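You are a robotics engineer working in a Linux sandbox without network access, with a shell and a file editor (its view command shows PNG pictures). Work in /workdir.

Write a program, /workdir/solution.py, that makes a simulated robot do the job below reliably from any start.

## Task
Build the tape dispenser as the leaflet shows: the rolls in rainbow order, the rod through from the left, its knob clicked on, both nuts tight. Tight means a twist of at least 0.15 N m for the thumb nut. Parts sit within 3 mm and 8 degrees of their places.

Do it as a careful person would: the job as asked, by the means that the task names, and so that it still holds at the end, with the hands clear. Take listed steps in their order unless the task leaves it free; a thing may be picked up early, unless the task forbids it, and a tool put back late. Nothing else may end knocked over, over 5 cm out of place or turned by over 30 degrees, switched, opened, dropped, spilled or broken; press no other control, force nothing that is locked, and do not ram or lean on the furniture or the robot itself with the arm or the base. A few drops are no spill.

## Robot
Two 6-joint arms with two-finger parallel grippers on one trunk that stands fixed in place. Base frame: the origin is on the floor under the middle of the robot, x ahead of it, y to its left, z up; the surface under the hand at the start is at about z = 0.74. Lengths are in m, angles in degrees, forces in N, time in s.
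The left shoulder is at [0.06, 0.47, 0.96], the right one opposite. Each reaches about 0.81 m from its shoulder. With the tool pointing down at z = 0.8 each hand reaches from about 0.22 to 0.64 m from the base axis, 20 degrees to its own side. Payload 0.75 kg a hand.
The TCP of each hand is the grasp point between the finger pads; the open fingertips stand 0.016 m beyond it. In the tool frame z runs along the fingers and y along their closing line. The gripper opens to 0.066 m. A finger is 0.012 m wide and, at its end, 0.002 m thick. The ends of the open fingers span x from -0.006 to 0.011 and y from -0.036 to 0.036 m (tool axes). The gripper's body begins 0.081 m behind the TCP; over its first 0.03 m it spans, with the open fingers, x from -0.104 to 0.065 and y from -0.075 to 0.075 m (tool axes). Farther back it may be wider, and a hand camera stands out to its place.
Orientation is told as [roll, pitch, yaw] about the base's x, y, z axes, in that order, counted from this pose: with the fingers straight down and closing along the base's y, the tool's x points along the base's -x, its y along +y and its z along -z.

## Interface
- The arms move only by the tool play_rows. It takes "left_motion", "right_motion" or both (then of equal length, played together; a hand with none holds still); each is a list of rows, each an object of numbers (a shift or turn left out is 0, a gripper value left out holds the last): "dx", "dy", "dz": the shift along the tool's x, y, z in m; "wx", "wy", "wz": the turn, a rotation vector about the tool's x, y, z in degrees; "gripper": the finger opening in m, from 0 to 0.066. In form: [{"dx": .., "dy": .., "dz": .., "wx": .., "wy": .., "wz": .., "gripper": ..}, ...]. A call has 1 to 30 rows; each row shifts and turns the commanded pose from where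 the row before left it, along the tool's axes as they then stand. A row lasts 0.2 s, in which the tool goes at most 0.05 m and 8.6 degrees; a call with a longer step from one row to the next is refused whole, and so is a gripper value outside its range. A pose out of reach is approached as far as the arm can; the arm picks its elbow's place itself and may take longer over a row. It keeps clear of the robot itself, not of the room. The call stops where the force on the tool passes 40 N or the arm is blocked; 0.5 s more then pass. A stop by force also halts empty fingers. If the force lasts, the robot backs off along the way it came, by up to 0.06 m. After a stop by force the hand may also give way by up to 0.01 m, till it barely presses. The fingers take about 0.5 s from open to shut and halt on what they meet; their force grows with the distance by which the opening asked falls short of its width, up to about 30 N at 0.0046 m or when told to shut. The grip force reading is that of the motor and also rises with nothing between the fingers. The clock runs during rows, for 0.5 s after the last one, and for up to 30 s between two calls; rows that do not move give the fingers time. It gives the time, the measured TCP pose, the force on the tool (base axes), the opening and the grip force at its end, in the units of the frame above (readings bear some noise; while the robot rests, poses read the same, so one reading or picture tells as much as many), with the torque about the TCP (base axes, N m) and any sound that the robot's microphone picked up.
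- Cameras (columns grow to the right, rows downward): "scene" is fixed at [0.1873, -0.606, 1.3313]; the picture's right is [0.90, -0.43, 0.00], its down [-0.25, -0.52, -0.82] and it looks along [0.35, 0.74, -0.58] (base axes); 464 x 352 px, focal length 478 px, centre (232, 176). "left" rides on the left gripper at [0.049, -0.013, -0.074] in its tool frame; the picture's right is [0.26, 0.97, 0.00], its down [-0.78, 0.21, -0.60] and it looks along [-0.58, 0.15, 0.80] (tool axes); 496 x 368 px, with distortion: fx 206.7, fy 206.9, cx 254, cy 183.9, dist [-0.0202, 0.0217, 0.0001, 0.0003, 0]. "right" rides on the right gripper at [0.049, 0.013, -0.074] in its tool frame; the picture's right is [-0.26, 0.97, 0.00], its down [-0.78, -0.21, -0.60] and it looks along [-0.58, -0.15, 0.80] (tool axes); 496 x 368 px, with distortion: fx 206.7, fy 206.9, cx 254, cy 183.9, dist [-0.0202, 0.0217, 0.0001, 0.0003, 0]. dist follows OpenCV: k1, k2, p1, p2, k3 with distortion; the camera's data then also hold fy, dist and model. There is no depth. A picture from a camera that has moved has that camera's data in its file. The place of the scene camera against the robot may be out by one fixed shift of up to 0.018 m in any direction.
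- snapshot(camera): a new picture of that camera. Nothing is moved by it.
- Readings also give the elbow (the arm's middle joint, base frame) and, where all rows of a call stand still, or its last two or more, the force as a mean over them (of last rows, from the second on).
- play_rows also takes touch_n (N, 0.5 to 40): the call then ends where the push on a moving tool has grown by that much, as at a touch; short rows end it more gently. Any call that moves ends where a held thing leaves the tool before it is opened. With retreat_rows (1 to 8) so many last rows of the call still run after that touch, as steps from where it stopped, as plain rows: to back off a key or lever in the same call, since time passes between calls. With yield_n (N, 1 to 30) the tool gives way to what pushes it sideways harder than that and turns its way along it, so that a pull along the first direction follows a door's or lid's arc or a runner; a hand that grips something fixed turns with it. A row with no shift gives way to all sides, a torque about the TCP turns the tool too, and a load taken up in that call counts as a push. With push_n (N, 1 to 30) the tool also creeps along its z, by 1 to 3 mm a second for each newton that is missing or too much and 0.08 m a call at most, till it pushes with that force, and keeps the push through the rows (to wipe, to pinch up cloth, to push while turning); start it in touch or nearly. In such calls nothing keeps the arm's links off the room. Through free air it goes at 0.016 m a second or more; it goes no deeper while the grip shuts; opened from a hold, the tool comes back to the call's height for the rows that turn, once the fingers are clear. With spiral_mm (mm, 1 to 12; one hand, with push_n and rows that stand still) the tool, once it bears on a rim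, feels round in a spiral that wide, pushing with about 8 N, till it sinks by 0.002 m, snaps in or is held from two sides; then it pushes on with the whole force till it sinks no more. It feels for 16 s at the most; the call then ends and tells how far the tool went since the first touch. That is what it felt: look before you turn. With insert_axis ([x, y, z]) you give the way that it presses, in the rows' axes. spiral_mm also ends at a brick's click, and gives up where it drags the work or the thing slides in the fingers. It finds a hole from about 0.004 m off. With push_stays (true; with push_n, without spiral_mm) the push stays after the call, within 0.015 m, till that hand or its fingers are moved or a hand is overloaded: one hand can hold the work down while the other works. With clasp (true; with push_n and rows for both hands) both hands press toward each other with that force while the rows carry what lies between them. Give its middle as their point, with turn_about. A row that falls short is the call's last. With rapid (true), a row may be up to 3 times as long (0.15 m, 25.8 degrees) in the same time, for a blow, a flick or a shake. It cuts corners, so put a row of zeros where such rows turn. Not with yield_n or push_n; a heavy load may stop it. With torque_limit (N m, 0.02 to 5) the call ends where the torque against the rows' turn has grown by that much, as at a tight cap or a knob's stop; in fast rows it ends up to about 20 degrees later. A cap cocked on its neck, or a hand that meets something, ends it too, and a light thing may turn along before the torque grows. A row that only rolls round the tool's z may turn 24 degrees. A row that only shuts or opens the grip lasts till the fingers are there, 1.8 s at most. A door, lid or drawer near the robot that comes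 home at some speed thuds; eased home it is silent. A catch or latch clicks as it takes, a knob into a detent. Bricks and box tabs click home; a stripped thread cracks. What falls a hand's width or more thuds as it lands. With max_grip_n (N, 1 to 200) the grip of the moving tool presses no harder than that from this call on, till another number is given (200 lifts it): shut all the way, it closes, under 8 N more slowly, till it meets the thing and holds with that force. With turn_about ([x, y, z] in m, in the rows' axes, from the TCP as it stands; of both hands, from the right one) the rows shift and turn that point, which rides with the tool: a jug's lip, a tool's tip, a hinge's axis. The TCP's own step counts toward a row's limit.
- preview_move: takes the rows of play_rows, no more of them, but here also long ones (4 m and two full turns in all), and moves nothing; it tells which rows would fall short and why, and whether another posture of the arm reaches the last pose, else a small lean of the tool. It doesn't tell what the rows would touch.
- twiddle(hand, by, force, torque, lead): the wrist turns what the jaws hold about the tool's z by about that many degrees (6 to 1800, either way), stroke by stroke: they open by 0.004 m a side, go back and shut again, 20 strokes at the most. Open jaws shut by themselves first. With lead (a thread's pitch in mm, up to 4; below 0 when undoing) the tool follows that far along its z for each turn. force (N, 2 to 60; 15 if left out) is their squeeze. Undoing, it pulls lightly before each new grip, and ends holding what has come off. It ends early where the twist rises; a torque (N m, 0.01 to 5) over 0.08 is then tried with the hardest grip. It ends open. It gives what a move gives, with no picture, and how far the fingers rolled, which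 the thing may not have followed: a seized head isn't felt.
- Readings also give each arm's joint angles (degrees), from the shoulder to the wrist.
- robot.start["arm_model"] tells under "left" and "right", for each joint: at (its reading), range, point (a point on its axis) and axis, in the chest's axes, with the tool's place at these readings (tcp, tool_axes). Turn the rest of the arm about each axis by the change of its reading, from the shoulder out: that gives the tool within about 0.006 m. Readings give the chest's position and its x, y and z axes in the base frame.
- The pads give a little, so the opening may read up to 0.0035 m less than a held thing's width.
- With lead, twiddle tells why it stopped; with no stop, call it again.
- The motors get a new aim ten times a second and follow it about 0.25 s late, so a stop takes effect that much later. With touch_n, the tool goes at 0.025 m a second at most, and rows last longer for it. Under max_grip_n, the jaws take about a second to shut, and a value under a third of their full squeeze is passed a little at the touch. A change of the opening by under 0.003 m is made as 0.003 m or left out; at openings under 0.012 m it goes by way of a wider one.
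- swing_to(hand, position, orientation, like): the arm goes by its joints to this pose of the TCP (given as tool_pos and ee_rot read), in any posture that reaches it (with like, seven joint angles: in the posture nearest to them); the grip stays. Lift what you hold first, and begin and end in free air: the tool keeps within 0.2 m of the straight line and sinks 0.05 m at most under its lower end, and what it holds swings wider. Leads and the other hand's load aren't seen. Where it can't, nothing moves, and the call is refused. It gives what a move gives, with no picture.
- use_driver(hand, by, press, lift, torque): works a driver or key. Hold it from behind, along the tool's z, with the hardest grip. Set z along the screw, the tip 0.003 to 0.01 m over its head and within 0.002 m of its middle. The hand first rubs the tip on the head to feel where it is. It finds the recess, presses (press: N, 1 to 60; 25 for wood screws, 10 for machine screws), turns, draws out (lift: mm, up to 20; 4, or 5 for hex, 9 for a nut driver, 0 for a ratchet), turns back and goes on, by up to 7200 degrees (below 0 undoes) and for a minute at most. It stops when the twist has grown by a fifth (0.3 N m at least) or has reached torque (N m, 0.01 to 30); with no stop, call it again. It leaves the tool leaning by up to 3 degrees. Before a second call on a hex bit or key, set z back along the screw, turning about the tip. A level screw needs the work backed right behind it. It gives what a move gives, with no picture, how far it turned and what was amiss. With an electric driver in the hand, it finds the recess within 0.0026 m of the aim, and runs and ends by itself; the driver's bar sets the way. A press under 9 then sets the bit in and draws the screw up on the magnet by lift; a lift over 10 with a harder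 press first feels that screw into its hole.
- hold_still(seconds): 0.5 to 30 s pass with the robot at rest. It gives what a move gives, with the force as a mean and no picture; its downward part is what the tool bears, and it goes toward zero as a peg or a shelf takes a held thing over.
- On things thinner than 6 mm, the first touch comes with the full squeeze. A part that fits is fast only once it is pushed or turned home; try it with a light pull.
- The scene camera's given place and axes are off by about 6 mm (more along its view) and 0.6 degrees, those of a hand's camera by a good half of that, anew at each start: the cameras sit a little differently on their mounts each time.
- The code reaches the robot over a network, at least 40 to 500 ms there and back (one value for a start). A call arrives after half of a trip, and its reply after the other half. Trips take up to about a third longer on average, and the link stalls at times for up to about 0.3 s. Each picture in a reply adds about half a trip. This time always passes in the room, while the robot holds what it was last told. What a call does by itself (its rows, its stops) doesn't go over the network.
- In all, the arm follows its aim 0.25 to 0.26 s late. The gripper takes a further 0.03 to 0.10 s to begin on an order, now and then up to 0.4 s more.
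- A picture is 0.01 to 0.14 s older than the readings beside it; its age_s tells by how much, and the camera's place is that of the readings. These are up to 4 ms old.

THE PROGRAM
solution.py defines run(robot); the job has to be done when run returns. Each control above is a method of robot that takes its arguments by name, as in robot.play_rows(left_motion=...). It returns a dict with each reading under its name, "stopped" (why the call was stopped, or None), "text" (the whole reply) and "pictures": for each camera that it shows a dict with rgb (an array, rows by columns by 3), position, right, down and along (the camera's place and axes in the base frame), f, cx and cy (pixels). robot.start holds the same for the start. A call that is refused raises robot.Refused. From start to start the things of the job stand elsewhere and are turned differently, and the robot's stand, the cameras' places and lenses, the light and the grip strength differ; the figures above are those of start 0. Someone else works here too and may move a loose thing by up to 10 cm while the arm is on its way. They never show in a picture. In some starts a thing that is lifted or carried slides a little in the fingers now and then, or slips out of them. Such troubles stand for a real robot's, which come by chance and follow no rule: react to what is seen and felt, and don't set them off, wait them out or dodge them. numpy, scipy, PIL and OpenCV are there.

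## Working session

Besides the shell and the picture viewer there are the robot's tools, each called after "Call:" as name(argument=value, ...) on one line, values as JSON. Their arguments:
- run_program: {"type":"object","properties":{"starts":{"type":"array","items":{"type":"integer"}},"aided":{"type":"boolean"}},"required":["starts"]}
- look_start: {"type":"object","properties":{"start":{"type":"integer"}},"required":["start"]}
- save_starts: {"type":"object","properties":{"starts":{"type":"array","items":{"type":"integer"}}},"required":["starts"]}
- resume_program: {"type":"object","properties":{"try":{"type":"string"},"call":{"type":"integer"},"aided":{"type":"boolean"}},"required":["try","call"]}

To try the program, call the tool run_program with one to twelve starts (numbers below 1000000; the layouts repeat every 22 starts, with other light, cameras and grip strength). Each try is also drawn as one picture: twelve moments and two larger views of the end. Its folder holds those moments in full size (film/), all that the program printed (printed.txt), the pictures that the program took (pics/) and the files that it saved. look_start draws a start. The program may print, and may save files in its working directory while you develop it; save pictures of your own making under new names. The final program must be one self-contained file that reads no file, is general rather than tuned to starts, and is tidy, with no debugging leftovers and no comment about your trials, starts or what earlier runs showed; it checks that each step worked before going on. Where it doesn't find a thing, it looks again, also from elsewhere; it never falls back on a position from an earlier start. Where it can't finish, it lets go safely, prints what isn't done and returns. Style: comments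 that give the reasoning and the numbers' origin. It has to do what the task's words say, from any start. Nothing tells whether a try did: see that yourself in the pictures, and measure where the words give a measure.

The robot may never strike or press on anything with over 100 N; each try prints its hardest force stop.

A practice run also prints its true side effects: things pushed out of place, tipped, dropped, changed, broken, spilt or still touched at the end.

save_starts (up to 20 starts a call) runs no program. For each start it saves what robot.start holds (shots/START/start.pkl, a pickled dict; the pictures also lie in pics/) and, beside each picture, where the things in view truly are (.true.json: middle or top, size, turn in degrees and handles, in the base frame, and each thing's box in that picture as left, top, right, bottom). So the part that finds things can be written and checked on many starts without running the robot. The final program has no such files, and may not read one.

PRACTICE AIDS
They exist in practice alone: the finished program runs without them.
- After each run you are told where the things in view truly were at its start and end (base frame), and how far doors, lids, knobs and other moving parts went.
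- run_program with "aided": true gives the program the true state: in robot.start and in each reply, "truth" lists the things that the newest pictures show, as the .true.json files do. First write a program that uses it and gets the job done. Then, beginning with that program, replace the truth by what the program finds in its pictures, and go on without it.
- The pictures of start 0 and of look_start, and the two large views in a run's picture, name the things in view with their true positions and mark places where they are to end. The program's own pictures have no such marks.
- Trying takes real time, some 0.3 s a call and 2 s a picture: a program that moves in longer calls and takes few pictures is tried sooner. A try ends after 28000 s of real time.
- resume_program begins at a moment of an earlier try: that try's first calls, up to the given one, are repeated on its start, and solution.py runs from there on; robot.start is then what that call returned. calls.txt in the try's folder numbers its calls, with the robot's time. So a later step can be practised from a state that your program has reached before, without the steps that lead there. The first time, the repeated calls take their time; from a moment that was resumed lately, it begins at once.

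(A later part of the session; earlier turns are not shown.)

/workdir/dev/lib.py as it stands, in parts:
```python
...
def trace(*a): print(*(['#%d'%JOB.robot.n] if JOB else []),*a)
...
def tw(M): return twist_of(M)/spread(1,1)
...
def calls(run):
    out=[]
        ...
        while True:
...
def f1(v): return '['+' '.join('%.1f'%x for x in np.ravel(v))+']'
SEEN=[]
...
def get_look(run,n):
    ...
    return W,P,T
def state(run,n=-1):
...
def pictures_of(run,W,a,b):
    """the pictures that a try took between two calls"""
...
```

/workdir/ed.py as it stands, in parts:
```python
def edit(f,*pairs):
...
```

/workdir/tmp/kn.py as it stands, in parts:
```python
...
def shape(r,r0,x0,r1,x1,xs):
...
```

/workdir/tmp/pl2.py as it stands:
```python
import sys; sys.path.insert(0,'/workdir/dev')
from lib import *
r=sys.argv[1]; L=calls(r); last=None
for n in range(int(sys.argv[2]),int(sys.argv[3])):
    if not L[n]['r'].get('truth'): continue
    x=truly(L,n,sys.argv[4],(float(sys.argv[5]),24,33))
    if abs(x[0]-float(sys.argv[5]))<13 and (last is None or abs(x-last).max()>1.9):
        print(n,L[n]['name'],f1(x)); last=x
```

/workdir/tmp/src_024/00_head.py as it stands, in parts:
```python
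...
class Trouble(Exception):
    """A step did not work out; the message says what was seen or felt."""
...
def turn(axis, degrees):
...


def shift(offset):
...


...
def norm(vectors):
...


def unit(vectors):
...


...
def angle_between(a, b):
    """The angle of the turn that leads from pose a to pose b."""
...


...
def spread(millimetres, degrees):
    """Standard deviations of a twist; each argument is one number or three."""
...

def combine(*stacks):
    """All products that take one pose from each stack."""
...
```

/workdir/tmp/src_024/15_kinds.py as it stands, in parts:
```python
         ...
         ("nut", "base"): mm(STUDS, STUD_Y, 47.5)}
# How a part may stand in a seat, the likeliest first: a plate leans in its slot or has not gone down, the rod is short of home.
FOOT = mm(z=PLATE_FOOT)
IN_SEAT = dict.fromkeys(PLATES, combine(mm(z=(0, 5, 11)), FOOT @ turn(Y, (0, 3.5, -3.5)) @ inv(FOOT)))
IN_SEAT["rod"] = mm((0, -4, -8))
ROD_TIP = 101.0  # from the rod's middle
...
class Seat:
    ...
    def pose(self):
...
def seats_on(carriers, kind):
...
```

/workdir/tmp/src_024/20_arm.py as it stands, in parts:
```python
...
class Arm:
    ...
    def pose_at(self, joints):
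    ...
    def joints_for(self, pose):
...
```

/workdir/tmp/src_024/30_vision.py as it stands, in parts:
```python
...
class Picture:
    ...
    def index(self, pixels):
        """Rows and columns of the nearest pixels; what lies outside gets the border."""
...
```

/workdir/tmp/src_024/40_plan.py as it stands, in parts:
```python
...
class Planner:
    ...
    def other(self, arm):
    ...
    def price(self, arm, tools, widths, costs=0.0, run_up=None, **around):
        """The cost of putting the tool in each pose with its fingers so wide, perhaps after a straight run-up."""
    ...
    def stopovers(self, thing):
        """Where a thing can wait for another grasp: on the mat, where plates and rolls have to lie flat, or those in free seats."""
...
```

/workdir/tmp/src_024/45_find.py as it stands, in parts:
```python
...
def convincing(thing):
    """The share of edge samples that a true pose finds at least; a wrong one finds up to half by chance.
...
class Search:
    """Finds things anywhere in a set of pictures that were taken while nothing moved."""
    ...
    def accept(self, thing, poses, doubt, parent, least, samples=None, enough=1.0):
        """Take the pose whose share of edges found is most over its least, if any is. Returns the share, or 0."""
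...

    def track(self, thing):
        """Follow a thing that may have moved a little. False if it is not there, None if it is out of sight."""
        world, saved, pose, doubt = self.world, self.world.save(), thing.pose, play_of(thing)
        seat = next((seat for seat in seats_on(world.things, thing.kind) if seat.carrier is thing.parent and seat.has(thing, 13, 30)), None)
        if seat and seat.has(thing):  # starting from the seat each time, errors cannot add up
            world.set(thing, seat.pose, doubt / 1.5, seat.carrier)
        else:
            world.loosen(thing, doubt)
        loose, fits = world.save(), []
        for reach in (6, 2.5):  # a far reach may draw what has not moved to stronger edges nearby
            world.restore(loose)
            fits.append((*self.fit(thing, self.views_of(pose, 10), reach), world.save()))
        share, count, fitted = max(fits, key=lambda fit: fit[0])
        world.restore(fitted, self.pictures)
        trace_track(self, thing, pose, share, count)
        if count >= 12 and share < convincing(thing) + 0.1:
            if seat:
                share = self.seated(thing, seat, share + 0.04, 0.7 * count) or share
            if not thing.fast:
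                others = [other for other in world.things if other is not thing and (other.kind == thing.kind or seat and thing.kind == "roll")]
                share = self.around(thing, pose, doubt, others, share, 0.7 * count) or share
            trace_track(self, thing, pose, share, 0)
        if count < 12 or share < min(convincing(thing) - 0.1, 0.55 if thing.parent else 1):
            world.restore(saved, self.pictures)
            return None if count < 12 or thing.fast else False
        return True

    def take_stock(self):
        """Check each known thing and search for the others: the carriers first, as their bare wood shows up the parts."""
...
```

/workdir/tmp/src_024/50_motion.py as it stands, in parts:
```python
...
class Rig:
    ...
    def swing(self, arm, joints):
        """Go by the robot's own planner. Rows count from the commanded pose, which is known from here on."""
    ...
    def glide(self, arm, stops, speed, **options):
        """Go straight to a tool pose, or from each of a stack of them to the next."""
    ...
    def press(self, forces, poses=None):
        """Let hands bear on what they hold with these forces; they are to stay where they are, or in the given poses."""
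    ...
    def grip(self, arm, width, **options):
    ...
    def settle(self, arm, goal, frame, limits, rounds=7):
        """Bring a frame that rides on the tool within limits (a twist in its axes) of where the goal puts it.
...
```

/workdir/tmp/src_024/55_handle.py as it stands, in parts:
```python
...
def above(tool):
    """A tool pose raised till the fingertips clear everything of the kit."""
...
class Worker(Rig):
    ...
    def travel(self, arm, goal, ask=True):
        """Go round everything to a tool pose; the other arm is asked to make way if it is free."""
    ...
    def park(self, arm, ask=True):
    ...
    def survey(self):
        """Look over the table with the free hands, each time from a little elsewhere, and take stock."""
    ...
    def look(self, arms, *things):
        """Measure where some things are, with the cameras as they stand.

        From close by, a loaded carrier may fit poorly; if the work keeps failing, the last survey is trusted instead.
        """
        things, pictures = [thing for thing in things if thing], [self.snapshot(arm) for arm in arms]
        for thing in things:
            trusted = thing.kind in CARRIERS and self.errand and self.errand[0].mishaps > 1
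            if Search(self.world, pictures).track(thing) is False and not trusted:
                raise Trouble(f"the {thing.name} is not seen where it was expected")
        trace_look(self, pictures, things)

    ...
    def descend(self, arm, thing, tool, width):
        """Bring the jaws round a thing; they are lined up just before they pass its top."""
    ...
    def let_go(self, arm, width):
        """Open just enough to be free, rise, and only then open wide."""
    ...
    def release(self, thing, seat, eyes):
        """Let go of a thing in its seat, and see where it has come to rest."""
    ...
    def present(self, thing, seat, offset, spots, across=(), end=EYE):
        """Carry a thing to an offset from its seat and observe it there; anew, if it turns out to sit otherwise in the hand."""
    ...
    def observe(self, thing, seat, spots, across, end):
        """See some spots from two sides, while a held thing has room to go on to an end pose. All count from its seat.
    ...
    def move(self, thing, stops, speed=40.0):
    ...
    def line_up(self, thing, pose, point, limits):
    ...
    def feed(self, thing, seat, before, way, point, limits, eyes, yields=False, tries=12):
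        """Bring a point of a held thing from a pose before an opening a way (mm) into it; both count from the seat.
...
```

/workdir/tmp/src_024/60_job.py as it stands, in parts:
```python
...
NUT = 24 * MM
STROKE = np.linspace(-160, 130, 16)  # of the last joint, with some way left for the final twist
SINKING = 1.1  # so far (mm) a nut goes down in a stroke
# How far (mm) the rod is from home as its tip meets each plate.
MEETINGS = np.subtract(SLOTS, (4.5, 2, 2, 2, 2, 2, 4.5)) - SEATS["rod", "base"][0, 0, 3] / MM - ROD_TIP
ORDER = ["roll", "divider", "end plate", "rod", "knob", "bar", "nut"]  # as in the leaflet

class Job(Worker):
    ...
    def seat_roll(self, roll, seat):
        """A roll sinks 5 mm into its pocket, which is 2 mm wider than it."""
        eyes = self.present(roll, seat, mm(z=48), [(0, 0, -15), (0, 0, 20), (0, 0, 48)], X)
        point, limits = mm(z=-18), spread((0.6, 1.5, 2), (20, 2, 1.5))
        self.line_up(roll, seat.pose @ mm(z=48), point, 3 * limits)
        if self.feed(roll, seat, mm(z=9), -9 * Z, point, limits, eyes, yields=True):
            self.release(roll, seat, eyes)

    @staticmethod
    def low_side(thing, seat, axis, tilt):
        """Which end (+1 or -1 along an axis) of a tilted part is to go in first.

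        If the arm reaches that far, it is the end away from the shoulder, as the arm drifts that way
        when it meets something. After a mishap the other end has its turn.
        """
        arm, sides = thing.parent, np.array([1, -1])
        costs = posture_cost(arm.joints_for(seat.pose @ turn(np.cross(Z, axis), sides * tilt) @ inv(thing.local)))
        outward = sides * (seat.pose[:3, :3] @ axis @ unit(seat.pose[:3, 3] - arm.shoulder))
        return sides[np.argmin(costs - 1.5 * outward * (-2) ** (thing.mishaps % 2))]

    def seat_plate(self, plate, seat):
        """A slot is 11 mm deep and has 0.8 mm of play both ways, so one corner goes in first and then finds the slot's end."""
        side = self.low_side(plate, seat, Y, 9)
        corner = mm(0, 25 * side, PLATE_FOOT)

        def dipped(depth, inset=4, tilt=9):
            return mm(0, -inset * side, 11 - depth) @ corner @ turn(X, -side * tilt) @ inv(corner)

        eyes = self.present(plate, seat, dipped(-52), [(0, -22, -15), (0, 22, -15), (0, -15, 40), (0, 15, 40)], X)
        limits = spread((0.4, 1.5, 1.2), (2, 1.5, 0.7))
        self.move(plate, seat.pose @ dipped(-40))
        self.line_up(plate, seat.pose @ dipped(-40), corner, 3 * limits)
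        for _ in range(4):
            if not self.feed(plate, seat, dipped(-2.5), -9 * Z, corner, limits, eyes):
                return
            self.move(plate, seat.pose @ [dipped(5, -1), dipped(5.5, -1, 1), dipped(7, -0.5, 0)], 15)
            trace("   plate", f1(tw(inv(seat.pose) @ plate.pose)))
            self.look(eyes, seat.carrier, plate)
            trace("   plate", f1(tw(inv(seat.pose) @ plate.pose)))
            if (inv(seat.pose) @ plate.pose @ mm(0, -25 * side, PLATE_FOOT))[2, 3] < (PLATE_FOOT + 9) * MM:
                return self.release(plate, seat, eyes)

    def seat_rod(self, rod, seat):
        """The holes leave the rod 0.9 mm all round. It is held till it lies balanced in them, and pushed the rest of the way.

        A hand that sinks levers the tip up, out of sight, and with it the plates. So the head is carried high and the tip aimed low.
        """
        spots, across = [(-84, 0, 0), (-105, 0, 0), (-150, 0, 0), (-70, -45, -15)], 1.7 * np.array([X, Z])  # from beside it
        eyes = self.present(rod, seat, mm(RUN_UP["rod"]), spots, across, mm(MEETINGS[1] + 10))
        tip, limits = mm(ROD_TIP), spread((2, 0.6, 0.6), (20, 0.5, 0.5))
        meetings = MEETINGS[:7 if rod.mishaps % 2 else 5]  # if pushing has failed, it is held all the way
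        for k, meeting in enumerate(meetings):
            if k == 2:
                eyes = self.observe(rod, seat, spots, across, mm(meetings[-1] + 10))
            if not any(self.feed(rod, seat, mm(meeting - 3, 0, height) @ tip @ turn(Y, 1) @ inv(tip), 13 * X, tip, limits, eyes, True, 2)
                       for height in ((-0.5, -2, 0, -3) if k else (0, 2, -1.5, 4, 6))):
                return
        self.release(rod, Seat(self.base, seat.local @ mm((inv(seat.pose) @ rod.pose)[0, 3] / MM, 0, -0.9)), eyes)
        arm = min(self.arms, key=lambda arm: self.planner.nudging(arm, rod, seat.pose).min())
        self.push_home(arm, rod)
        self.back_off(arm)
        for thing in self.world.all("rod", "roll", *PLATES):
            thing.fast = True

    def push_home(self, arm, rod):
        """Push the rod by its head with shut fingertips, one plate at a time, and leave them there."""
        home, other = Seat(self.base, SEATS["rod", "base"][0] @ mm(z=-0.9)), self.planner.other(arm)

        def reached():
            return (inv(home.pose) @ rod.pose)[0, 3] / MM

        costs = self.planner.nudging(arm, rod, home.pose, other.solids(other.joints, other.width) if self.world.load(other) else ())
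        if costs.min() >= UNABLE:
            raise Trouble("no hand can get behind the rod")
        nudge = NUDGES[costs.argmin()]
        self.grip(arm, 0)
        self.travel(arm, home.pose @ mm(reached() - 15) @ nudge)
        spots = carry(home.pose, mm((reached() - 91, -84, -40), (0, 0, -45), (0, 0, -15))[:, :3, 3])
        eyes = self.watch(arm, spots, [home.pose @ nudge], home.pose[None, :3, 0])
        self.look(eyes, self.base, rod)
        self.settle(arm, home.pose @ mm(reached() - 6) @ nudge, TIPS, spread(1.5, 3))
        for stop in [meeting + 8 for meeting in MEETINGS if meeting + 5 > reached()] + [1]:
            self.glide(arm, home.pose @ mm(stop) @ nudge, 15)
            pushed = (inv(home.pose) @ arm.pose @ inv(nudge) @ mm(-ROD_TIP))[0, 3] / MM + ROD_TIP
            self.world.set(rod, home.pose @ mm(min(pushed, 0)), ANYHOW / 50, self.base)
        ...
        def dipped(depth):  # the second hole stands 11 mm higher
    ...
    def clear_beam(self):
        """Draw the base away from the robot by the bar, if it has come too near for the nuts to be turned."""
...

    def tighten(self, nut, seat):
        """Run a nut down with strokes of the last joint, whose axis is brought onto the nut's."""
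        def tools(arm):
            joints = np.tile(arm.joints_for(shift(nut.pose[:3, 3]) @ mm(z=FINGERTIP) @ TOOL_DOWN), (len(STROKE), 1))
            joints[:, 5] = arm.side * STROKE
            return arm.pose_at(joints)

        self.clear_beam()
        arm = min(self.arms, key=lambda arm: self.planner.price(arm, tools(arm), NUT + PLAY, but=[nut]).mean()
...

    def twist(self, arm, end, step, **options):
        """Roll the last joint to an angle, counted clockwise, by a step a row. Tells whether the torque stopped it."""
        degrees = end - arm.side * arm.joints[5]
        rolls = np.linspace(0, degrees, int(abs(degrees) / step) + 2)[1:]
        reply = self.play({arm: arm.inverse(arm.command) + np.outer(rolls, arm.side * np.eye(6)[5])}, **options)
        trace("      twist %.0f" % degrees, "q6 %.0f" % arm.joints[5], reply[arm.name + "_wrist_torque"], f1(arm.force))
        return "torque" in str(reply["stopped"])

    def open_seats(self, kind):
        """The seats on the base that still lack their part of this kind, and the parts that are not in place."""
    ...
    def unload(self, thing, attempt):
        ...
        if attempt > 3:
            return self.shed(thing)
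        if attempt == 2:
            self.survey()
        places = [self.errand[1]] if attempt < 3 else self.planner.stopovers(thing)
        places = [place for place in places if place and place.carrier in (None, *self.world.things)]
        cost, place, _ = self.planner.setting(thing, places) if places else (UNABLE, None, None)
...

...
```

```bash
cd /workdir && cat > tmp/nuts2.py <<'E'
import sys; sys.path.insert(0,'/workdir/dev')
from lib import *
for d in sorted(glob.glob('runs/%s_*'%sys.argv[1])):
    L=calls(d[5:]); row=[]
    def t6(k,a):
        r=L[k]['r']; R=Rotation.from_euler('xyz',r[a+'_ee_rot'],degrees=True).as_matrix()
        return np.array(r[a+'_wrist_torque'])@R[:,2]
    for n,l in enumerate(L):
        if 'torque_limit' in l['k']:
            a='right' if 'right_motion' in l['k'] else 'left'
            if l['k']['torque_limit']<.3:
                if not l['r']['stopped']: row.append('%.2f/%.2f'%(t6(n,a),t6(n+3,a)))
            else:
                print(d[10:],n,a[0],' '.join(row),'| end %.2f'%t6(n,a),'stop' if l['r']['stopped'] else '----','turn %.0f'%abs(l['r'][a+'_joint angles'][6]-L[n-1]['r'][a+'_joint angles'][6]),'w',[round(L[k]['r'][a+'_width']*1e3,1) for k in (n-3,n-2,n)],'F',L[n]['r'][a+'_grip_force']); row=[]
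E
python tmp/nuts2.py 024 | cut -c1-200; grep -n "def lag" -A14 src/20_arm*; grep -n "torque" src/20_arm*
```

```text
tart43 911 r 0.03/-0.06 0.08/0.05 0.11/-0.03 -0.02/0.02 0.11/-0.02 0.01/0.07 0.13/0.06 0.11/-0.03 0.05/0.05 0.10/0.03 0.13/0.03 0.08/-0.05 -0.00/0.07 0.12/-0.01 0.02/-0.06 0.05/-0.08 0.04/-0.04 | end 
tart43 1046 r 0.04/0.02 0.03/-0.07 0.00/0.05 -0.02/-0.03 0.07/0.05 0.09/-0.03 0.14/0.08 0.08/-0.03 0.09/0.04 0.10/-0.07 0.03/0.00 0.03/0.02 0.13/-0.06 0.12/0.01 0.05/0.08 0.12/-0.12 0.14/0.06 | end 0.
tart44 712 l 0.13/0.03 0.10/-0.02 0.11/0.03 -0.01/-0.00 -0.04/-0.06 -0.02/0.00 0.13/0.06 -0.00/-0.07 0.01/-0.04 0.13/0.02 0.03/-0.00 0.13/0.03 0.13/-0.04 0.17/0.01 0.13/0.06 -0.01/0.04 0.11/-0.03 | en
tart44 834 l 0.11/-0.02 -0.02/-0.10 0.11/-0.02 0.00/-0.05 -0.03/-0.05 0.09/0.02 0.03/-0.01 -0.02/-0.09 -0.03/-0.08 0.13/-0.09 0.14/-0.11 0.14/-0.11 0.09/-0.14 0.12/-0.08 0.13/-0.09 0.14/-0.09 0.13/0.3
tart44 953 l  | end 0.14 ---- turn 33 w [23.0, 20.3, 9.9] F 22.8
tart44 1013 l  | end 0.04 ---- turn 34 w [22.7, 21.3, 12.3] F 22.0
tart44 1073 l  | end 0.01 ---- turn 34 w [22.6, 21.1, 11.4] F 21.8
tart44 1133 l  | end 0.01 ---- turn 33 w [22.2, 20.2, 10.2] F 22.2
tart44 1193 l  | end -0.08 stop turn 6 w [22.2, 17.4, 0.0] F 17.3
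tart44 1254 l  | end 0.29 ---- turn 34 w [22.2, 22.6, 22.2] F 22.2
tart46 808 l 0.12/-0.03 0.10/-0.08 0.10/-0.03 0.01/0.06 0.09/-0.02 0.11/0.04 -0.02/-0.01 0.03/0.05 0.11/0.01 0.13/-0.04 0.02/0.01 0.01/-0.04 0.14/-0.05 -0.00/0.03 -0.01/-0.09 0.01/-0.02 0.03/-0.03 0.1
tart46 869 l  | end -0.04 stop turn 5 w [22.2, 22.2, 22.6] F 28.8
tart46 1006 r 0.06/0.05 0.05/-0.06 0.09/0.02 0.09/-0.05 0.07/0.01 0.09/-0.02 0.12/0.01 0.09/0.02 0.11/0.08 0.15/0.01 0.03/-0.00 0.08/-0.03 0.10/0.02 0.05/0.02 0.11/0.01 0.06/0.02 0.10/-0.04 0.14/0.27 
tart46 1074 l  | end 0.21 ---- turn 35 w [23.4, 23.2, 22.2] F 28.6
tart46 1139 r  | end -0.04 stop turn 2 w [23.9, 22.2, 22.4] F 29.2
tart51 1085 r 0.06/0.03 -0.01/-0.04 -0.03/0.02 0.03/-0.02 0.09/0.04 -0.01/0.01 -0.01/0.03 0.10/0.02 0.12/0.05 0.04/-0.06 0.07/0.03 0.09/0.05 0.12/0.03 0.15/-0.01 0.03/0.04 -0.00/0.05 0.05/-0.03 | end 
tart51 1207 l 0.02/-0.05 0.11/0.01 0.16/0.01 0.11/-0.03 0.09/-0.01 0.09/0.02 0.03/0.01 0.08/-0.02 0.04/-0.03 0.07/0.00 0.07/-0.00 0.03/0.00 0.05/0.01 0.08/-0.04 0.08/-0.05 0.09/-0.00 0.12/-0.28 | end 
tart53 755 r 0.02/0.05 0.13/0.07 0.09/-0.05 0.04/-0.08 0.09/-0.02 0.06/-0.07 0.06/0.02 0.03/0.03 0.05/0.09 -0.03/0.02 -0.02/0.02 0.11/-0.03 0.04/0.03 0.03/0.05 -0.01/0.01 0.15/0.02 0.06/0.26 | end 0.2
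tart53 816 r  | end 0.00 stop turn 2 w [23.8, 22.1, 22.4] F 31.8
tart53 950 l -0.05/-0.00 -0.04/-0.02 -0.05/-0.09 -0.03/-0.04 -0.03/0.01 -0.08/-0.04 -0.03/-0.01 -0.04/-0.05 0.05/0.02 -0.02/0.05 -0.00/0.03 0.04/0.01 0.06/0.00 0.05/0.01 0.05/0.04 0.06/-0.01 0.02/0.02
tart56 868 r -0.10/0.05 -0.03/-0.01 -0.00/-0.05 0.01/-0.10 -0.03/0.02 -0.04/0.01 0.17/0.02 0.05/-0.07 -0.06/0.04 0.03/-0.08 -0.02/-0.01 0.10/-0.03 -0.03/-0.10 -0.03/0.02 0.07/-0.04 0.00/-0.11 0.02/-0.
tart56 990 r 0.05/-0.00 -0.04/-0.06 -0.00/0.01 -0.02/-0.08 -0.04/0.01 0.02/-0.08 -0.00/0.03 -0.05/-0.07 -0.01/0.00 -0.04/-0.08 -0.03/0.03 -0.01/0.01 -0.03/-0.08 -0.04/-0.02 -0.04/-0.01 -0.05/-0.04 -0.
tart56 1055 r  | end 0.08 ---- turn 35 w [23.1, 22.4, 22.9] F 25.2
tart56 1122 l  | end -0.05 stop turn 2 w [23.8, 22.2, 22.4] F 25.1
tart57 1337 r 0.07/-0.10 0.03/-0.06 0.03/-0.01 0.00/-0.08 0.05/-0.04 0.02/0.08 0.01/-0.02 0.08/0.01 -0.00/-0.05 0.03/-0.05 0.06/0.02 0.06/-0.01 0.05/0.04 0.04/0.07 0.01/-0.01 -0.03/0.03 0.09/0.29 | en
tart57 1405 l  | end -0.25 stop turn 21 w [22.4, 22.4, 23.0] F 31.1
tart57 1535 r -0.01/0.05 -0.05/-0.10 -0.04/0.04 -0.02/-0.07 0.07/0.06 0.01/-0.11 -0.07/0.03 0.07/-0.09 0.10/0.07 -0.02/-0.10 0.12/0.03 0.11/0.03 -0.00/-0.02 0.01/-0.08 -0.04/0.08 0.13/-0.08 0.00/-0.07
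tart63 827 l 0.12/0.04 0.01/-0.09 0.02/0.04 0.00/0.03 -0.01/0.03 0.15/0.05 -0.03/-0.03 -0.00/0.02 0.00/-0.03 0.07/-0.05 0.06/-0.11 0.01/0.10 0.11/0.05 0.18/0.00 0.14/0.03 0.12/0.02 0.05/-0.08 | end -0
tart63 951 l 0.09/0.03 0.02/-0.09 0.10/-0.11 0.04/-0.04 0.02/0.01 0.04/-0.04 0.05/0.03 0.09/0.07 0.08/0.00 0.07/0.01 0.11/-0.01 0.13/0.01 0.14/-0.10 0.12/-0.15 0.14/-0.04 0.13/0.02 0.07/-0.07 | end -0
tart69 799 r 0.08/0.07 0.02/0.00 0.13/-0.04 -0.02/0.01 0.02/-0.05 0.03/-0.02 0.10/-0.00 0.08/0.06 0.07/0.03 0.03/-0.09 0.03/-0.02 0.03/0.04 0.03/-0.01 0.00/-0.06 0.02/0.00 0.06/-0.08 0.12/-0.08 | end 
tart69 928 l 0.06/0.00 0.08/0.00 0.03/0.04 0.08/-0.08 0.12/-0.04 0.04/-0.05 0.03/-0.02 0.10/-0.01 0.07/0.00 0.05/-0.01 0.01/-0.02 0.03/-0.03 0.05/-0.05 0.08/0.03 0.05/0.03 -0.00/0.03 0.12/-0.21 | end 
tart76 798 r 0.03/0.06 0.04/-0.07 0.02/0.02 0.12/0.02 0.11/-0.05 -0.04/-0.04 0.01/0.07 0.09/-0.00 0.08/-0.00 0.08/-0.13 0.01/0.00 0.13/0.03 0.01/-0.09 0.17/0.07 -0.03/0.00 -0.00/-0.11 0.12/-0.22 | end
tart76 937 l 0.10/0.05 0.10/0.03 0.07/0.04 0.06/-0.09 0.09/0.06 0.10/0.03 -0.04/-0.01 0.00/-0.05 -0.00/0.02 0.10/-0.01 0.08/0.06 0.01/-0.02 0.10/0.00 0.15/-0.08 0.09/0.03 0.12/0.01 0.12/-0.08 0.12/-0.
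tart81 805 r 0.08/0.02 0.12/0.01 0.12/0.02 0.08/-0.02 0.11/-0.03 0.04/-0.02 0.05/-0.01 0.08/-0.01 0.09/-0.04 0.12/-0.04 0.09/-0.02 0.02/-0.04 0.04/-0.02 0.09/-0.00 | end 0.29 ---- turn 34 w [22.4, 22.
tart81 867 r  | end -0.07 stop turn 13 w [22.6, 22.6, 22.6] F 24.9
tart81 1049 r 0.11/-0.00 0.15/-0.05 0.06/0.00 0.05/-0.08 0.15/-0.00 0.07/0.01 -0.00/-0.04 0.04/-0.03 0.04/-0.00 0.02/0.02 0.09/0.02 0.08/-0.03 0.19/0.04 0.15/-0.02 0.17/-0.04 0.02/0.05 0.15/-0.21 | en
70:    def lag(self, joints):
71-        """How far the commands must lead the joints to bear the arm's weight, and beyond that to overcome friction.
72-
73-        Both grow with the lever that the hand has on a joint. The numbers are fitted to commands and readings.
74-        """
75-        lever = -self.levers(joints)[:, 2]
76-        sag = self.trim + (0, 0.08, -0.31, 0.03, 0, 0) - lever * (0, 2.91, 0.11, 2.39, 1.06, 0)
77-        return sag, (0.15, 0.19, 0.45, 0.09, 0.2, 0.2) + np.abs(lever) * (0, 1.8, 0, 0.82, 0.51, 0)
78-
79-    def lose_step(self):
80-        """The robot has put its command to where the arm is, which is known only roughly."""
81-        self.command, self.in_step = self.forward(self.joints + self.lag(self.joints)[0]), False
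82-
83-    def pose_at(self, joints):
84-        return self.root @ self.forward(joints + self.offsets)
34:        self.force, self.torque = np.array(reply[self.name + "_force"]), np.array(reply[self.name + "_wrist_torque"])
```

```bash
cd /workdir && python tmp/pl2.py 024_start69 400 500 'end plate' 80.5; R=024 W=130 ./q 69 400 500 | grep -E "gone|plate|grip"; python tmp/pl2.py 023_start54 400 435 'end plate' 80.5;  R=023 W=130 ./q 54 400 435 | grep -E "gone|plate|grip"; grep -n "PAD_X *=\|FINGERTIP *=\|PAD_X, FING.* =" src/*
```

```text
400 play_rows [80.6 24.5 43.0 1.0 10.0]
401 play_rows [79.3 25.1 43.0 1.0 8.0]
404 play_rows [80.4 22.3 51.0 1.0 15.0]
410 play_rows [80.0 23.2 53.0 1.0 16.0]
412 play_rows [81.3 22.6 48.0 0.0 16.0]
413 play_rows [82.6 21.6 52.0 -1.0 18.0]
420 play_rows [81.3 22.2 44.0 -1.0 18.0]
421 play_rows [81.3 22.2 44.0 0.0 9.0]
424 play_rows [80.3 25.0 41.0 0.0 15.0]
438 play_rows [82.5 24.7 89.0 -1.0 15.0]
439 play_rows [81.9 23.4 103.0 0.0 20.0]
444 play_rows [81.0 23.1 91.0 0.0 19.0]
445 play_rows [80.0 22.7 51.0 -1.0 18.0]
455 play_rows [80.6 24.0 44.0 0.0 17.0]
456 play_rows [79.4 24.6 43.0 0.0 9.0]
459 play_rows [80.6 27.2 41.0 -1.0 14.0]
470 play_rows [80.4 27.7 89.0 0.0 14.0]
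471 play_rows [79.7 29.5 103.0 1.0 22.0]
475 play_rows [80.6 24.5 100.0 0.0 8.0]
479 play_rows [80.2 25.4 91.0 0.0 8.0]
480 play_rows [80.2 25.4 54.0 0.0 8.0]
484 play_rows [80.2 25.4 45.0 -1.0 9.0]
485 play_rows [81.0 23.1 40.0 -1.0 0.0]
488 play_rows [80.0 22.7 36.0 -1.0 0.0]
#400 gone [-1.2 -0.9 -6.8] [-11.0 -8.2 8.7]
#401 plate [-1.5 4.8 9.9 0.1 0.5 -0.4]
#403 plate [-0.8 3.7 9.0 -1.3 -0.7 -0.3]
#411 gone [-1.8 0.7 -1.3] [-8.4 -7.7 14.7]
#420 gone [0.4 -0.2 -9.7] [-15.7 -11.0 5.4]
#421 plate [-1.3 2.8 7.9 -0.0 0.3 -0.5]
#423 plate [-0.1 1.2 8.1 -1.6 0.3 0.1]
#428 rests end plate [-0.5 0.3 5.0 -0.4 -0.2 0.2]
#428 fetch end plate right 0.2 lean 0 to base [80.5 24.0 33.0]
#437 grip end plate [-0.2 -0.7 0.1 0.1 0.1 0.2] width 8.2 of 9
#455 gone [-0.1 0.1 -7.6] [2.8 2.9 6.7]
#456 plate [-1.8 2.3 8.8 0.1 0.4 -0.3]
#458 plate [-1.6 2.7 8.3 0.3 0.2 -0.1]
#463 rests end plate [0.0 0.1 4.9 -0.4 0.4 0.1]
#463 fetch end plate right 0.2 lean 1 to base [80.5 24.0 33.0]
#469 grip end plate [-0.1 0.1 -0.1 -0.0 -0.2 -0.1] width 7.9 of 9
#484 gone [-1.0 -0.6 -7.4] [1.8 4.4 7.1]
#485 plate [-1.2 1.2 5.6 -0.2 0.3 0.2]
#487 plate [-0.4 0.6 5.6 -0.1 -0.0 -0.3]
#492 rests end plate [-0.0 -0.1 0.1 -0.2 0.3 -0.4]
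#492 fetch end plate left 0.2 lean 9 to base [-80.5 24.0 33.0]
#497 grip end plate [0.2 0.0 0.6 0.1 -0.1 0.3] width 7.9 of 9
405 play_rows [68.6 34.3 138.0 15.0 9.0]
406 play_rows [82.0 25.3 102.0 0.0 9.0]
407 play_rows [81.9 24.3 100.0 0.0 9.0]
411 play_rows [78.9 24.6 90.0 0.0 10.0]
412 play_rows [80.8 23.4 53.0 0.0 10.0]
415 play_rows [79.8 23.5 51.0 1.0 10.0]
417 play_rows [79.8 23.5 53.0 1.0 10.0]
418 play_rows [80.8 23.4 43.0 1.0 10.0]
419 play_rows [79.8 23.5 46.0 1.0 3.0]
422 play_rows [79.8 22.5 53.0 1.0 11.0]
425 play_rows [79.8 22.5 43.0 1.0 12.0]
426 play_rows [80.8 23.4 45.0 1.0 4.0]
429 play_rows [80.1 27.5 41.0 1.0 14.0]
#402 grip end plate [0.8 -0.7 -0.5 0.3 0.0 0.1] width 8.1 of 9
#418 gone [0.3 -1.1 -10.5] [5.4 5.0 5.3]
#419 plate [0.4 1.4 9.2 0.0 0.3 0.0]
#421 plate [0.5 1.0 9.3 -0.7 -0.0 -0.1]
#425 gone [0.7 -1.6 -10.9] [-3.2 -1.3 4.4]
#426 plate [0.0 2.2 8.6 -0.1 0.5 -0.4]
#428 plate [0.7 2.0 8.8 -0.3 -0.3 -0.2]
#433 rests end plate [-0.1 0.3 0.1 -0.3 0.9 -0.3]
#433 fetch end plate left 0.2 lean 1 to base [-80.5 24.0 33.0]
src/10_shapes.py:208:FINGERTIP = 16.3
src/10_shapes.py:210:PAD_X = 2.5  # the middle of the fingertip is this far beside the TCP
```

```bash
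cd /workdir && cat ed.py && python - <<'E'
from ed import edit
edit('15','''# How a part may stand in a seat, the likeliest first: a plate leans in its slot or has not gone down, the rod is short of home.
FOOT = mm(z=PLATE_FOOT)
IN_SEAT = dict.fromkeys(PLATES, combine(mm(z=(0, 5, 11)), FOOT @ turn(Y, (0, 3.5, -3.5)) @ inv(FOOT)))
''','''# How a part may stand in a seat, the likeliest first. A plate leans in its slot, on top of it, or has gone down
# with one corner only; the rod is short of home.
FOOT = mm(z=PLATE_FOOT)
STANDS = np.r_[combine(mm(z=(0, 11)), turn(Y, (0, 3.5, -3.5))), mm(0, (5, -5), 6) @ turn(X, (14, -14))]
IN_SEAT = dict.fromkeys(PLATES, FOOT @ STANDS @ inv(FOOT))
''')
edit('45','''    def track(self, thing):
        """Follow a thing that may have moved a little. False if it is not there, None if it is out of sight."""''',
'''    def track(self, thing, lenience=0.0):
        """Follow a thing that may have moved a little. False if it is not there, None if it is out of sight."""''',
'''            if not thing.fast:
                others''','''            if thing.kind == "base":  # the rod may have pushed it along
                share = self.accept(thing, pose @ mm((3.5, 7)), doubt, None, share + 0.1, 0.7 * count) or share
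            if not thing.fast:
                others''',
'''share < min(convincing(thing) - 0.1, 0.55 if thing.parent else 1):''','''share + lenience < min(convincing(thing) - 0.1, 0.55 if thing.parent else 1):''')
edit('55','''        From close by, a loaded carrier may fit poorly; if the work keeps failing, the last survey is trusted instead.
''','''        From close by, a loaded carrier may fit poorly; if the work keeps failing, less is asked of it.
''','''            trusted = thing.kind in CARRIERS and self.errand and self.errand[0].mishaps > 1
            if Search(self.world, pictures).track(thing) is False and not trusted:
''','''            lenience = 0.06 * min(self.errand[0].mishaps, 3) if thing.kind in CARRIERS and self.errand else 0
            if Search(self.world, pictures).track(thing, lenience) is False:
''')
s=open('src/60_job.py').read()
a=s.index('        eyes = self.present(plate, seat, dipped(-52)'); b=s.index('    def seat_rod')
s=s[:a]+'''        # Its face shows whether it has slid in the fingers, its edge whether it is over the slot.
        self.present(plate, seat, dipped(-52), list(itertools.product([0], (-22, 22), (40, 70))), [Y, Z])
        eyes = self.observe(plate, seat, [(0, -22, -15), (0, 22, -15), (0, -15, 40), (0, 15, 40)], X, EYE)
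        limits = spread((0.4, 1.5, 1.2), (2, 1.5, 0.7))
        self.move(plate, seat.pose @ dipped(-40))
        self.line_up(plate, seat.pose @ dipped(-40), corner, 3 * limits)
        if self.feed(plate, seat, dipped(-2.5), -9 * Z, corner, limits, eyes):
            self.move(plate, seat.pose @ [dipped(5, -1), dipped(5.5, -1, 1), dipped(8, -0.5, 0)], 15)
            trace("   plate", f1(tw(inv(seat.pose) @ plate.pose)))
            self.look(eyes, seat.carrier, plate)
            trace("   plate", f1(tw(inv(seat.pose) @ plate.pose)))
            if (inv(seat.pose) @ plate.pose)[2, 3] < 7.3 * MM:  # with its other corner caught, it stays 8 mm high or more
                self.release(plate, seat, eyes)

'''+s[b:]
a=s.index('    def tighten('); b=s.index('    def twist(')
s=s[:a]+'''    @staticmethod
    def over(arm, nut, rolls):
        """Tool poses with the last joint's axis on a nut's, at these angles of that joint."""
        joints = np.tile(arm.joints_for(shift(nut.pose[:3, 3]) @ mm(z=FINGERTIP) @ TOOL_DOWN), (*np.shape(rolls), 1))
        joints[..., 5] = arm.side * rolls
        return arm.pose_at(joints)

    def clamp(self, arm, tool):
        """Shut the jaws on a nut, once they are so well centred that their edges will not flip it away."""
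        for _ in range(4):
            self.settle(arm, tool, mm(z=FINGERTIP), spread((0.8, 0.8, 1.2), (0.8, 0.8, 10)))
            if norm((arm.pose @ TIPS - tool @ TIPS)[:3, 3]) < 2.2 * MM:
                self.grip(arm, 0, max_grip_n=200)
                break
            self.glide(arm, mm(z=(8, 0)) @ tool, 30)
        trace("   stroke", f1(tw(inv(tool) @ arm.pose)), "%.1f" % (arm.width / MM))
        if abs(arm.width - NUT) > 4 * MM:
            self.let_go(arm, NUT + PLAY)
            raise Trouble("the jaws do not get hold of a nut")

    def tighten(self, nut, seat):
        """Run a nut down with strokes of the last joint. The hand bears down, so that the base does not turn along."""
        self.clear_beam()
        arm = min(self.arms, key=lambda arm: self.planner.price(arm, self.over(arm, nut, STROKE), NUT + PLAY, but=[nut]).mean()
                  + self.world.random.uniform(0, 2 * nut.mishaps))
        self.errand = nut, seat
        self.park(self.planner.other(arm))
        self.travel(arm, above(self.over(arm, nut, STROKE[0])))
        self.look([arm], self.base, nut)
        height = (inv(seat.pose) @ nut.pose)[2, 3] / MM
        self.descend(arm, nut, self.over(arm, nut, STROKE[0]), NUT)
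        for _ in range(12):
            self.clamp(arm, self.over(arm, nut, STROKE[0]))
            held = shift((inv(arm.pose) @ nut.pose)[:3, 3] * (1, 0, 1))
            self.press({arm: -5 * Z})
            seated = self.twist(arm, STROKE[-1], 8 if height > 1.5 else 4, torque_limit=0.2)
            self.press({arm: 0 * Z})
            # The base is light, so it has followed the hand.
            height = 0 if seated else max(height - SINKING, 0)
            self.world.set(self.base, shift((arm.pose @ held - seat.pose)[:3, 3] * (1, 1, 0)) @ self.base.pose, ON_TABLE / 4)
            self.world.set(nut, seat.pose @ mm(z=height), ANYHOW / 50, self.base)
            self.grip(arm, NUT + PLAY)
            if seated:
                nut.fast = self.wrench(arm, nut) or nut.mishaps > 1  # weak jaws may slide at little more than that limit
                break
            self.twist(arm, STROKE[0], 8)
            self.look([arm], nut)
        self.let_go(arm, NUT + PLAY)
        self.look([arm], self.base, nut)
        trace("   nut", f1(tw(inv(seat.pose) @ nut.pose)[:3]))
        nut.fast = nut.fast and (inv(seat.pose) @ nut.pose)[2, 3] < 3 * MM
        if not nut.fast:
            raise Trouble("a nut is not tight yet")

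    def wrench(self, arm, nut):
        """Turn a nut on by 24 degrees, each worth 0.008 N m, held in the middle of the pads. Tells whether it is tight."""
        self.swing(arm, arm.joints)
        self.look([arm], nut)
        self.clamp(arm, self.over(arm, nut, arm.side * arm.joints[5]) @ mm(-PAD_X))
        self.press({arm: -8 * Z})
        torques = []
        for _ in range(4):
            self.twist(arm, arm.side * arm.joints[5] + 6, 2)
            torques.append(arm.torque[2] - WRIST_FRICTION)
        self.press({arm: 0 * Z})
        trace("   wrench", np.array(torques), "%.1f" % (arm.width / MM), f1((inv(arm.pose @ TIPS) @ nut.pose)[:3, 3] / MM))
        return np.mean(sorted(torques)[1:]) > TIGHT

'''+s[b:]
open('src/60_job.py','w').write(s)
edit('60','''SINKING = 1.1  # so far (mm) a nut goes down in a stroke
''','''SINKING = 1.1  # so far (mm) a nut goes down in a stroke
TIGHT = 0.15  # N m, as the task asks
WRIST_FRICTION = 0.06  # N m, as read while a nut runs freely
''','''        if attempt == 2:
            self.survey()
        places = [self.errand[1]] if attempt < 3 else self.planner.stopovers(thing)
''','''        if attempt == 2 or attempt == 1 and thing.kind == "rod":  # it may have met a plate that is not home
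            self.survey()
        due = not any(self.open_seats(kind)[0] for kind in ORDER[:ORDER.index(thing.kind)])
        places = [self.errand[1]] if attempt < 3 and due else self.planner.stopovers(thing)
''')
E
grep -n "HIGHEST *=\|LOWEST" src/20_arm*; cat > tmp/t1.py <<'E'
import sys; sys.path.insert(0,'/workdir/dev')
from lib import *
for r,n in (('023_start54',433),('024_start51',682),('024_start55',247),('024_start57',532),('024_start57',557),('024_start57',809),('024_start69',428),('024_start69',463),('024_start55',680)):
    W,P,T=get_look(r,n); t=T[1] if n!=680 else T[0]
    seat=next((s for s in seats_on(W.things,t.kind) if s.has(t,13,30)),None)
    if seat: W.set(t,seat.pose,ANYHOW/50,seat.carrier)
    Search(W,P).track(t); print(r,n,SEEN[-2:]); SEEN.clear()
E
python tmp/t1.py
```

```text
def edit(f,*pairs):
    import glob
    f=glob.glob(f'/workdir/src/{f}*')[0] if '/' not in f else f
    s=open(f).read()
    for a,b in zip(pairs[::2],pairs[1::2]):
        if isinstance(a,tuple):
            i=s.index(a[0]); j=s.index(a[1],i+1) if a[1] else len(s); s=s[:i]+b+s[j:]
        else:
            assert a in s,'missing: '+a
            s=s.replace(a,b)
    open(f,'w').write(s)
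023_start54 433 ['end pla 0.80/85 d0.3,1.0']
024_start51 682 ['end pla 0.81/62 d0.4,0.3']
024_start55 247 ['divider 0.75/60 d0.2,0.6', 'divider 0.75/0 d0.2,0.6']
024_start57 532 ['end pla 0.79/57 d0.2,0.5', 'end pla 0.84/0 d5.5,13.9']
024_start57 557 ['end pla 0.81/64 d0.2,0.2']
024_start57 809 ['end pla 0.89/62 d0.1,0.9']
024_start69 428 ['end pla 0.71/96 d0.7,1.7', 'end pla 0.85/0 d5.5,13.9']
024_start69 463 ['end pla 0.66/88 d0.3,1.0', 'end pla 0.93/0 d5.7,14.1']
   LOW base 0.47/465 [0.5 0.7 -0.0 -0.0 0.0 -0.5]
024_start55 680 ['base 0.47/465 d0.9,0.5', 'base 0.86/0 d3.7,0.6']
```

```bash
cd /workdir && python - <<'E'
from ed import edit
edit('45','''        return self.accept(thing, combine(seat.pose, IN_SEAT.get(thing.kind, EYE)), ANYHOW / 3, seat.carrier, least, samples, 0.8)
''','''        poses = combine(seat.pose, IN_SEAT.get(thing.kind, EYE))
        return self.accept(thing, poses, ANYHOW / 3, seat.carrier, least + 0.003 * angle_between(poses, seat.pose), samples, 0.8)
''')
E
grep -n "HIGHEST" src/*; cat > tmp/t2.py <<'E'
import sys; sys.path.insert(0,'/workdir/dev')
from lib import *
for r,s,a,b in (('024_start55',622,625,649),('024_start57',669,670,700),('024_start57',669,716,763)):
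    J=state(r,s); W=J.world; P=pictures_of(r,W,a,b); print(r,len(P))
    Search(W,P).take_stock()
    for t in W.all(*PLATES): print('  ',t.name,f1(tw(inv(J.base.pose)@t.pose@FLIPS[int((inv(J.base.pose)@t.pose)[0,0]<0)])))
    print([x for x in SEEN if x[:3] in('end','div')]); SEEN.clear()
E
python tmp/t2.py
```

```text
src/40_plan.py:6:HIGHEST = np.array([120, 68.3, 165, 150, 121, 168])
src/40_plan.py:37:    return np.where((elbow < LOWEST[2]) | (shoulder > HIGHEST[1]), UNABLE, cost)
src/40_plan.py:42:    outside = ((joints < LOWEST) | (joints > HIGHEST)).any(-1)
src/40_plan.py:237:            yield [ends[0], *np.clip(corners, np.minimum(LOWEST, ends.min(0)), np.maximum(HIGHEST, ends.max(0))), ends[1]]
024_start55 10
   LOW divider 0.53/137 [0.2 -1.2 0.5 -0.2 -0.4 -0.2]
   end plate [80.2 23.6 32.8 -0.1 0.7 -0.3]
   end plate [-80.3 23.7 32.4 -0.4 -0.5 -1.5]
   divider [-0.0 22.7 33.0 -2.1 0.0 0.3]
   divider [-25.3 22.3 37.8 -13.9 5.4 -1.2]
   divider [-51.7 23.8 33.9 -0.6 1.6 -2.0]
   divider [25.4 23.3 33.0 -0.4 0.7 -0.6]
   divider [51.7 23.2 33.0 -0.9 1.1 -0.1]
['end pla 0.87/181 d0.8,0.5', 'end pla 0.81/137 d0.6,1.2', 'divider 0.78/168 d0.8,0.9', 'divider 0.78/0 d0.8,0.9', 'divider 0.53/137 d1.3,0.5', 'divider 0.83/0 d4.6,14.7', 'divider 0.81/124 d0.3,1.1', 'divider 0.89/183 d0.5,0.4', 'divider 0.89/141 d0.7,1.4']
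024_start57 10
   LOW end plate 0.58/250 [-0.1 1.2 1.2 -1.6 -2.4 -0.5]
   end plate [80.2 23.5 32.7 0.3 0.5 -0.4]
   end plate [-80.4 24.0 37.7 -14.5 -0.4 -0.7]
   divider [-52.5 23.5 33.2 0.3 0.9 -0.8]
   divider [25.5 23.1 32.8 -0.2 0.5 -0.5]
   divider [51.6 23.2 33.0 -0.1 0.7 -0.3]
   divider [-0.6 23.2 32.7 -0.1 0.4 -0.5]
   divider [-26.2 23.4 32.9 0.5 0.5 -0.1]
['end pla 0.93/383 d0.4,0.6', 'end pla 0.58/250 d1.7,2.9', 'end pla 0.91/0 d4.6,14.3', 'divider 0.96/265 d0.2,0.6', 'divider 0.95/323 d0.7,0.2', 'divider 0.96/271 d0.6,0.5', 'divider 0.94/315 d0.6,0.4', 'divider 0.94/305 d0.4,0.8']
024_start57 20
   LOW end plate 0.53/370 [1.2 0.8 2.1 -2.1 0.4 0.5]
   end plate [79.9 23.4 32.4 -0.1 0.6 -0.3]
   end plate [-80.1 24.1 37.8 -14.0 -0.4 -0.2]
   divider [-52.0 23.1 33.1 0.4 -0.5 0.2]
   divider [25.3 23.1 32.6 0.5 0.5 -1.0]
   divider [51.8 23.2 32.8 0.5 -0.0 -0.4]
   divider [-0.5 23.3 32.7 0.4 -0.2 -0.2]
   divider [-26.1 23.3 32.8 0.7 -0.2 0.5]
['end pla 0.94/362 d0.7,0.7', 'end pla 0.53/370 d2.6,2.2', 'end pla 0.89/0 d4.7,13.8', 'divider 0.84/260 d1.0,0.3', 'divider 0.86/265 d0.9,0.8', 'divider 0.89/305 d0.7,0.7', 'divider 0.81/233 d0.7,0.4', 'divider 0.80/240 d0.6,0.4']
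```

```bash
cd /workdir && cat dry; sed -n 1,200p tmp/fake.py | cut -c1-220
```

```text
#!/bin/bash
export OMP_NUM_THREADS=1 OPENBLAS_NUM_THREADS=1
python tmp/fake.py 0 1 2 3 4 5 6 7 8 9 10 > tmp/o1.txt 2>&1 & python tmp/fake.py 11 12 13 14 15 16 17 18 19 20 21 > tmp/o2.txt 2>&1; wait; cat tmp/o1.txt tmp/o2.txt | sed 's/ The dispenser is built./;/' | cut -c1-150 | tr '\n' ' '
"""dry run of the whole job on a kinematic stand-in without pictures: fake.py S..."""
import sys; sys.path.insert(0,'/workdir/dev')
import lib
from lib import *
import traceback
class Fake:
    class Refused(Exception): pass
    def __init__(s,k):
        s.start=pickle.load(open(f'/workdir/shots/{k}/start.pkl','rb')); s.A={n:Arm(n,s.start) for n in('left','right')}; s.n=0; s.meet=0; s.strokes=0; s.R=np.random.default_rng(k)
    def move(s,a):
        sag,f=a.lag(a.joints); c=a.inverse(a.command)-sag; a.joints=np.clip(a.joints,c-f,c+f)
    def reply(s,stopped=None):
        s.n+=1; r=dict(stopped=stopped,text='',heard='click')
        for n,a in s.A.items():
            M=a.forward(a.joints); r.update({n+'_tool_pos':M[:3,3],n+'_ee_rot':Rotation.from_matrix((M@TOOL_DOWN)[:3,:3]).as_euler('xyz',degrees=True),n+'_width':a.width,n+'_force':[0,0,0],n+'_wrist_torque':0})
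        return r
    def swing_to(s,hand,position,orientation,like):
        a=s.A[hand]; a.command=shift(position); a.command[:3,:3]=Rotation.from_euler('xyz',orientation,degrees=True).as_matrix()@TOOL_DOWN[:3,:3]; s.move(a); s.move(a); return s.reply()
    def play_rows(s,**k):
        for n,a in s.A.items():
            rows=k.get(n+'_motion',[]); assert len(rows)<=30; q=a.joints
            for row in rows:
                v=np.array([row.get(x,0) for x in('dx','dy','dz','wx','wy','wz')]); assert norm(v[:3])<=.05 and norm(v[3:])<=8.6,row
                a.command=a.command@screw(v*spread(1000,1)); s.move(a)
                if 'gripper' in row: assert 0<=row['gripper']<=.066,row; a.width=max(row['gripper'],s.meet or .0235*('max_grip_n' in k)); s.meet=0
            a.joints=a.joints+s.R.normal(size=6)*SCATTER*(abs(a.joints-q)>.02)
        if k.get('torque_limit'): s.strokes+=1
        return s.reply('the torque grew' if k.get('torque_limit') and s.strokes%7 in(6,0) else None)
class Dry(Job):
    def look(s,*a): pass
    def survey(s):
        for a in s.arms: s.surveys or s.swing(a,PARK); s.park(a)
        s.surveys+=1
    def close(s,arm,thing,tool,width): s.robot.meet=width-.7*MM; super().close(arm,thing,tool,width)
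class Stop(Exception): pass
def trouble(job,t):
    job.tr+=1
    if not isinstance(t,Trouble) or os.environ.get('V'): traceback.print_exc(-3)
    if job.tr>2: raise Stop
lib.trace_state=lambda *a:None; lib.trace_trouble=trouble
if not os.environ.get('V'): lib.trace=lambda *a:None
def make(k):
    W,P=pickle.load(open(f'/workdir/tmp/f{k}.pkl','rb')); job=Dry(Fake(k)); job.world,job.arms,job.base,job.planner,job.tr=W,W.arms,W.kit[0],Planner(W),0
    for a in W.arms: a.update(job.robot.start); a.trim=np.zeros(6)
    return job
if __name__=='__main__':
    for k in map(int,sys.argv[1:]):
        job=make(k); t=time.time(); print(k,end=' ')
        with suppress(Stop): job.build(); print(job.robot.n,'calls %.0fs'%(time.time()-t),end=' '); job.leave()
```

```bash
cd /workdir && sed -i "s/n+'_wrist_torque':0}/n+'_wrist_torque':[0,0,.3]}/; s/s.strokes%7 in(6,0)/s.strokes%7==0/" tmp/fake.py && python - <<'E'
s=open('tmp/fake.py').read()
s=s.replace("    def look(s,*a): pass\n","""    def look(s,*a): pass
    def observe(s,thing,seat,spots,across,end):
        eyes=super().observe(thing,seat,spots,across,end)
        if os.environ.get('A') and thing.kind in PLATES and np.ndim(across)==2:
            o=s.planner.other(thing.parent); d=(inv(thing.pose)@o.pose@o.mount)[:3,3]; print('%.0f/%.0f'%(np.degrees(np.arcsin(abs(unit(d)[0]))),norm(d)*100) if len(eyes)>1 else 'none',end=' ')
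        return eyes
""")
open('tmp/fake.py','w').write(s)
E
A=1 ./dry >/dev/null; cat tmp/o1.txt tmp/o2.txt | cut -c1-150
```

```text
0 70/27 72/27 72/27 71/27 71/26 73/27 71/27 563 calls 30s The dispenser is built.
1 72/15 72/27 70/27 70/27 61/19 31/27 76/26 70/27 545 calls 38s The dispenser is built.
2 73/27 72/27 72/27 72/27 71/26 72/26 71/26 559 calls 29s The dispenser is built.
3 63/19 62/19 70/27 68/27 Looking again: the divider does not go home
51/27 70/26 15/15 69/27 565 calls 28s The dispenser is built.
4 13/27 4/27 74/27 66/19 71/27 71/26 72/27 72/27 552 calls 41s The dispenser is built.
5 70/27 70/27 70/27 70/27 70/27 72/27 70/27 600 calls 41s The dispenser is built.
6 75/19 73/27 75/27 65/27 74/27 74/27 74/27 74/27 530 calls 42s The dispenser is built.
7 69/19 Looking again: the divider does not go home
67/19 68/19 3/15 74/27 71/27 4/15 72/27 540 calls 36s The dispenser is built.
8 65/26 63/26 63/27 64/27 64/27 57/27 73/27 Looking again: a nut is nowhere to be seen
Looking again: a nut is nowhere to be seen
Looking again: a nut is nowhere to be seen
9 69/27 69/26 54/27 55/27 68/27 3/19 55/27 520 calls 30s The dispenser is built.
10 73/27 75/26 75/27 75/27 74/27 15/15 74/27 568 calls 35s The dispenser is built.
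11 69/27 75/27 75/27 75/27 74/27 74/27 74/27 568 calls 37s The dispenser is built.
12 9/19 70/27 65/19 70/27 73/27 72/27 70/27 516 calls 30s The dispenser is built.
13 74/27 73/27 73/27 74/27 70/27 74/26 75/27 540 calls 28s The dispenser is built.
14 71/26 69/26 69/27 69/27 57/26 15/27 73/27 57/27 541 calls 33s The dispenser is built.
15 68/19 73/27 Looking again: the divider does not go home
67/19 72/27 71/26 71/27 72/27 72/27 561 calls 40s The dispenser is built.
16 73/15 76/19 74/27 73/27 73/27 70/27 74/26 552 calls 38s The dispenser is built.
17 71/27 70/27 70/27 70/27 70/26 72/27 70/26 578 calls 32s The dispenser is built.
18 62/19 70/26 69/27 68/27 69/27 1/15 54/27 533 calls 31s The dispenser is built.
19 68/27 68/27 68/27 68/27 68/26 73/27 69/26 593 calls 37s The dispenser is built.
20 74/27 73/26 72/27 73/27 71/27 76/26 72/27 494 calls 35s The dispenser is built.
21 8/15 67/19 72/27 1/19 75/27 70/26 73/26 585 calls 40s The dispenser is built.
```

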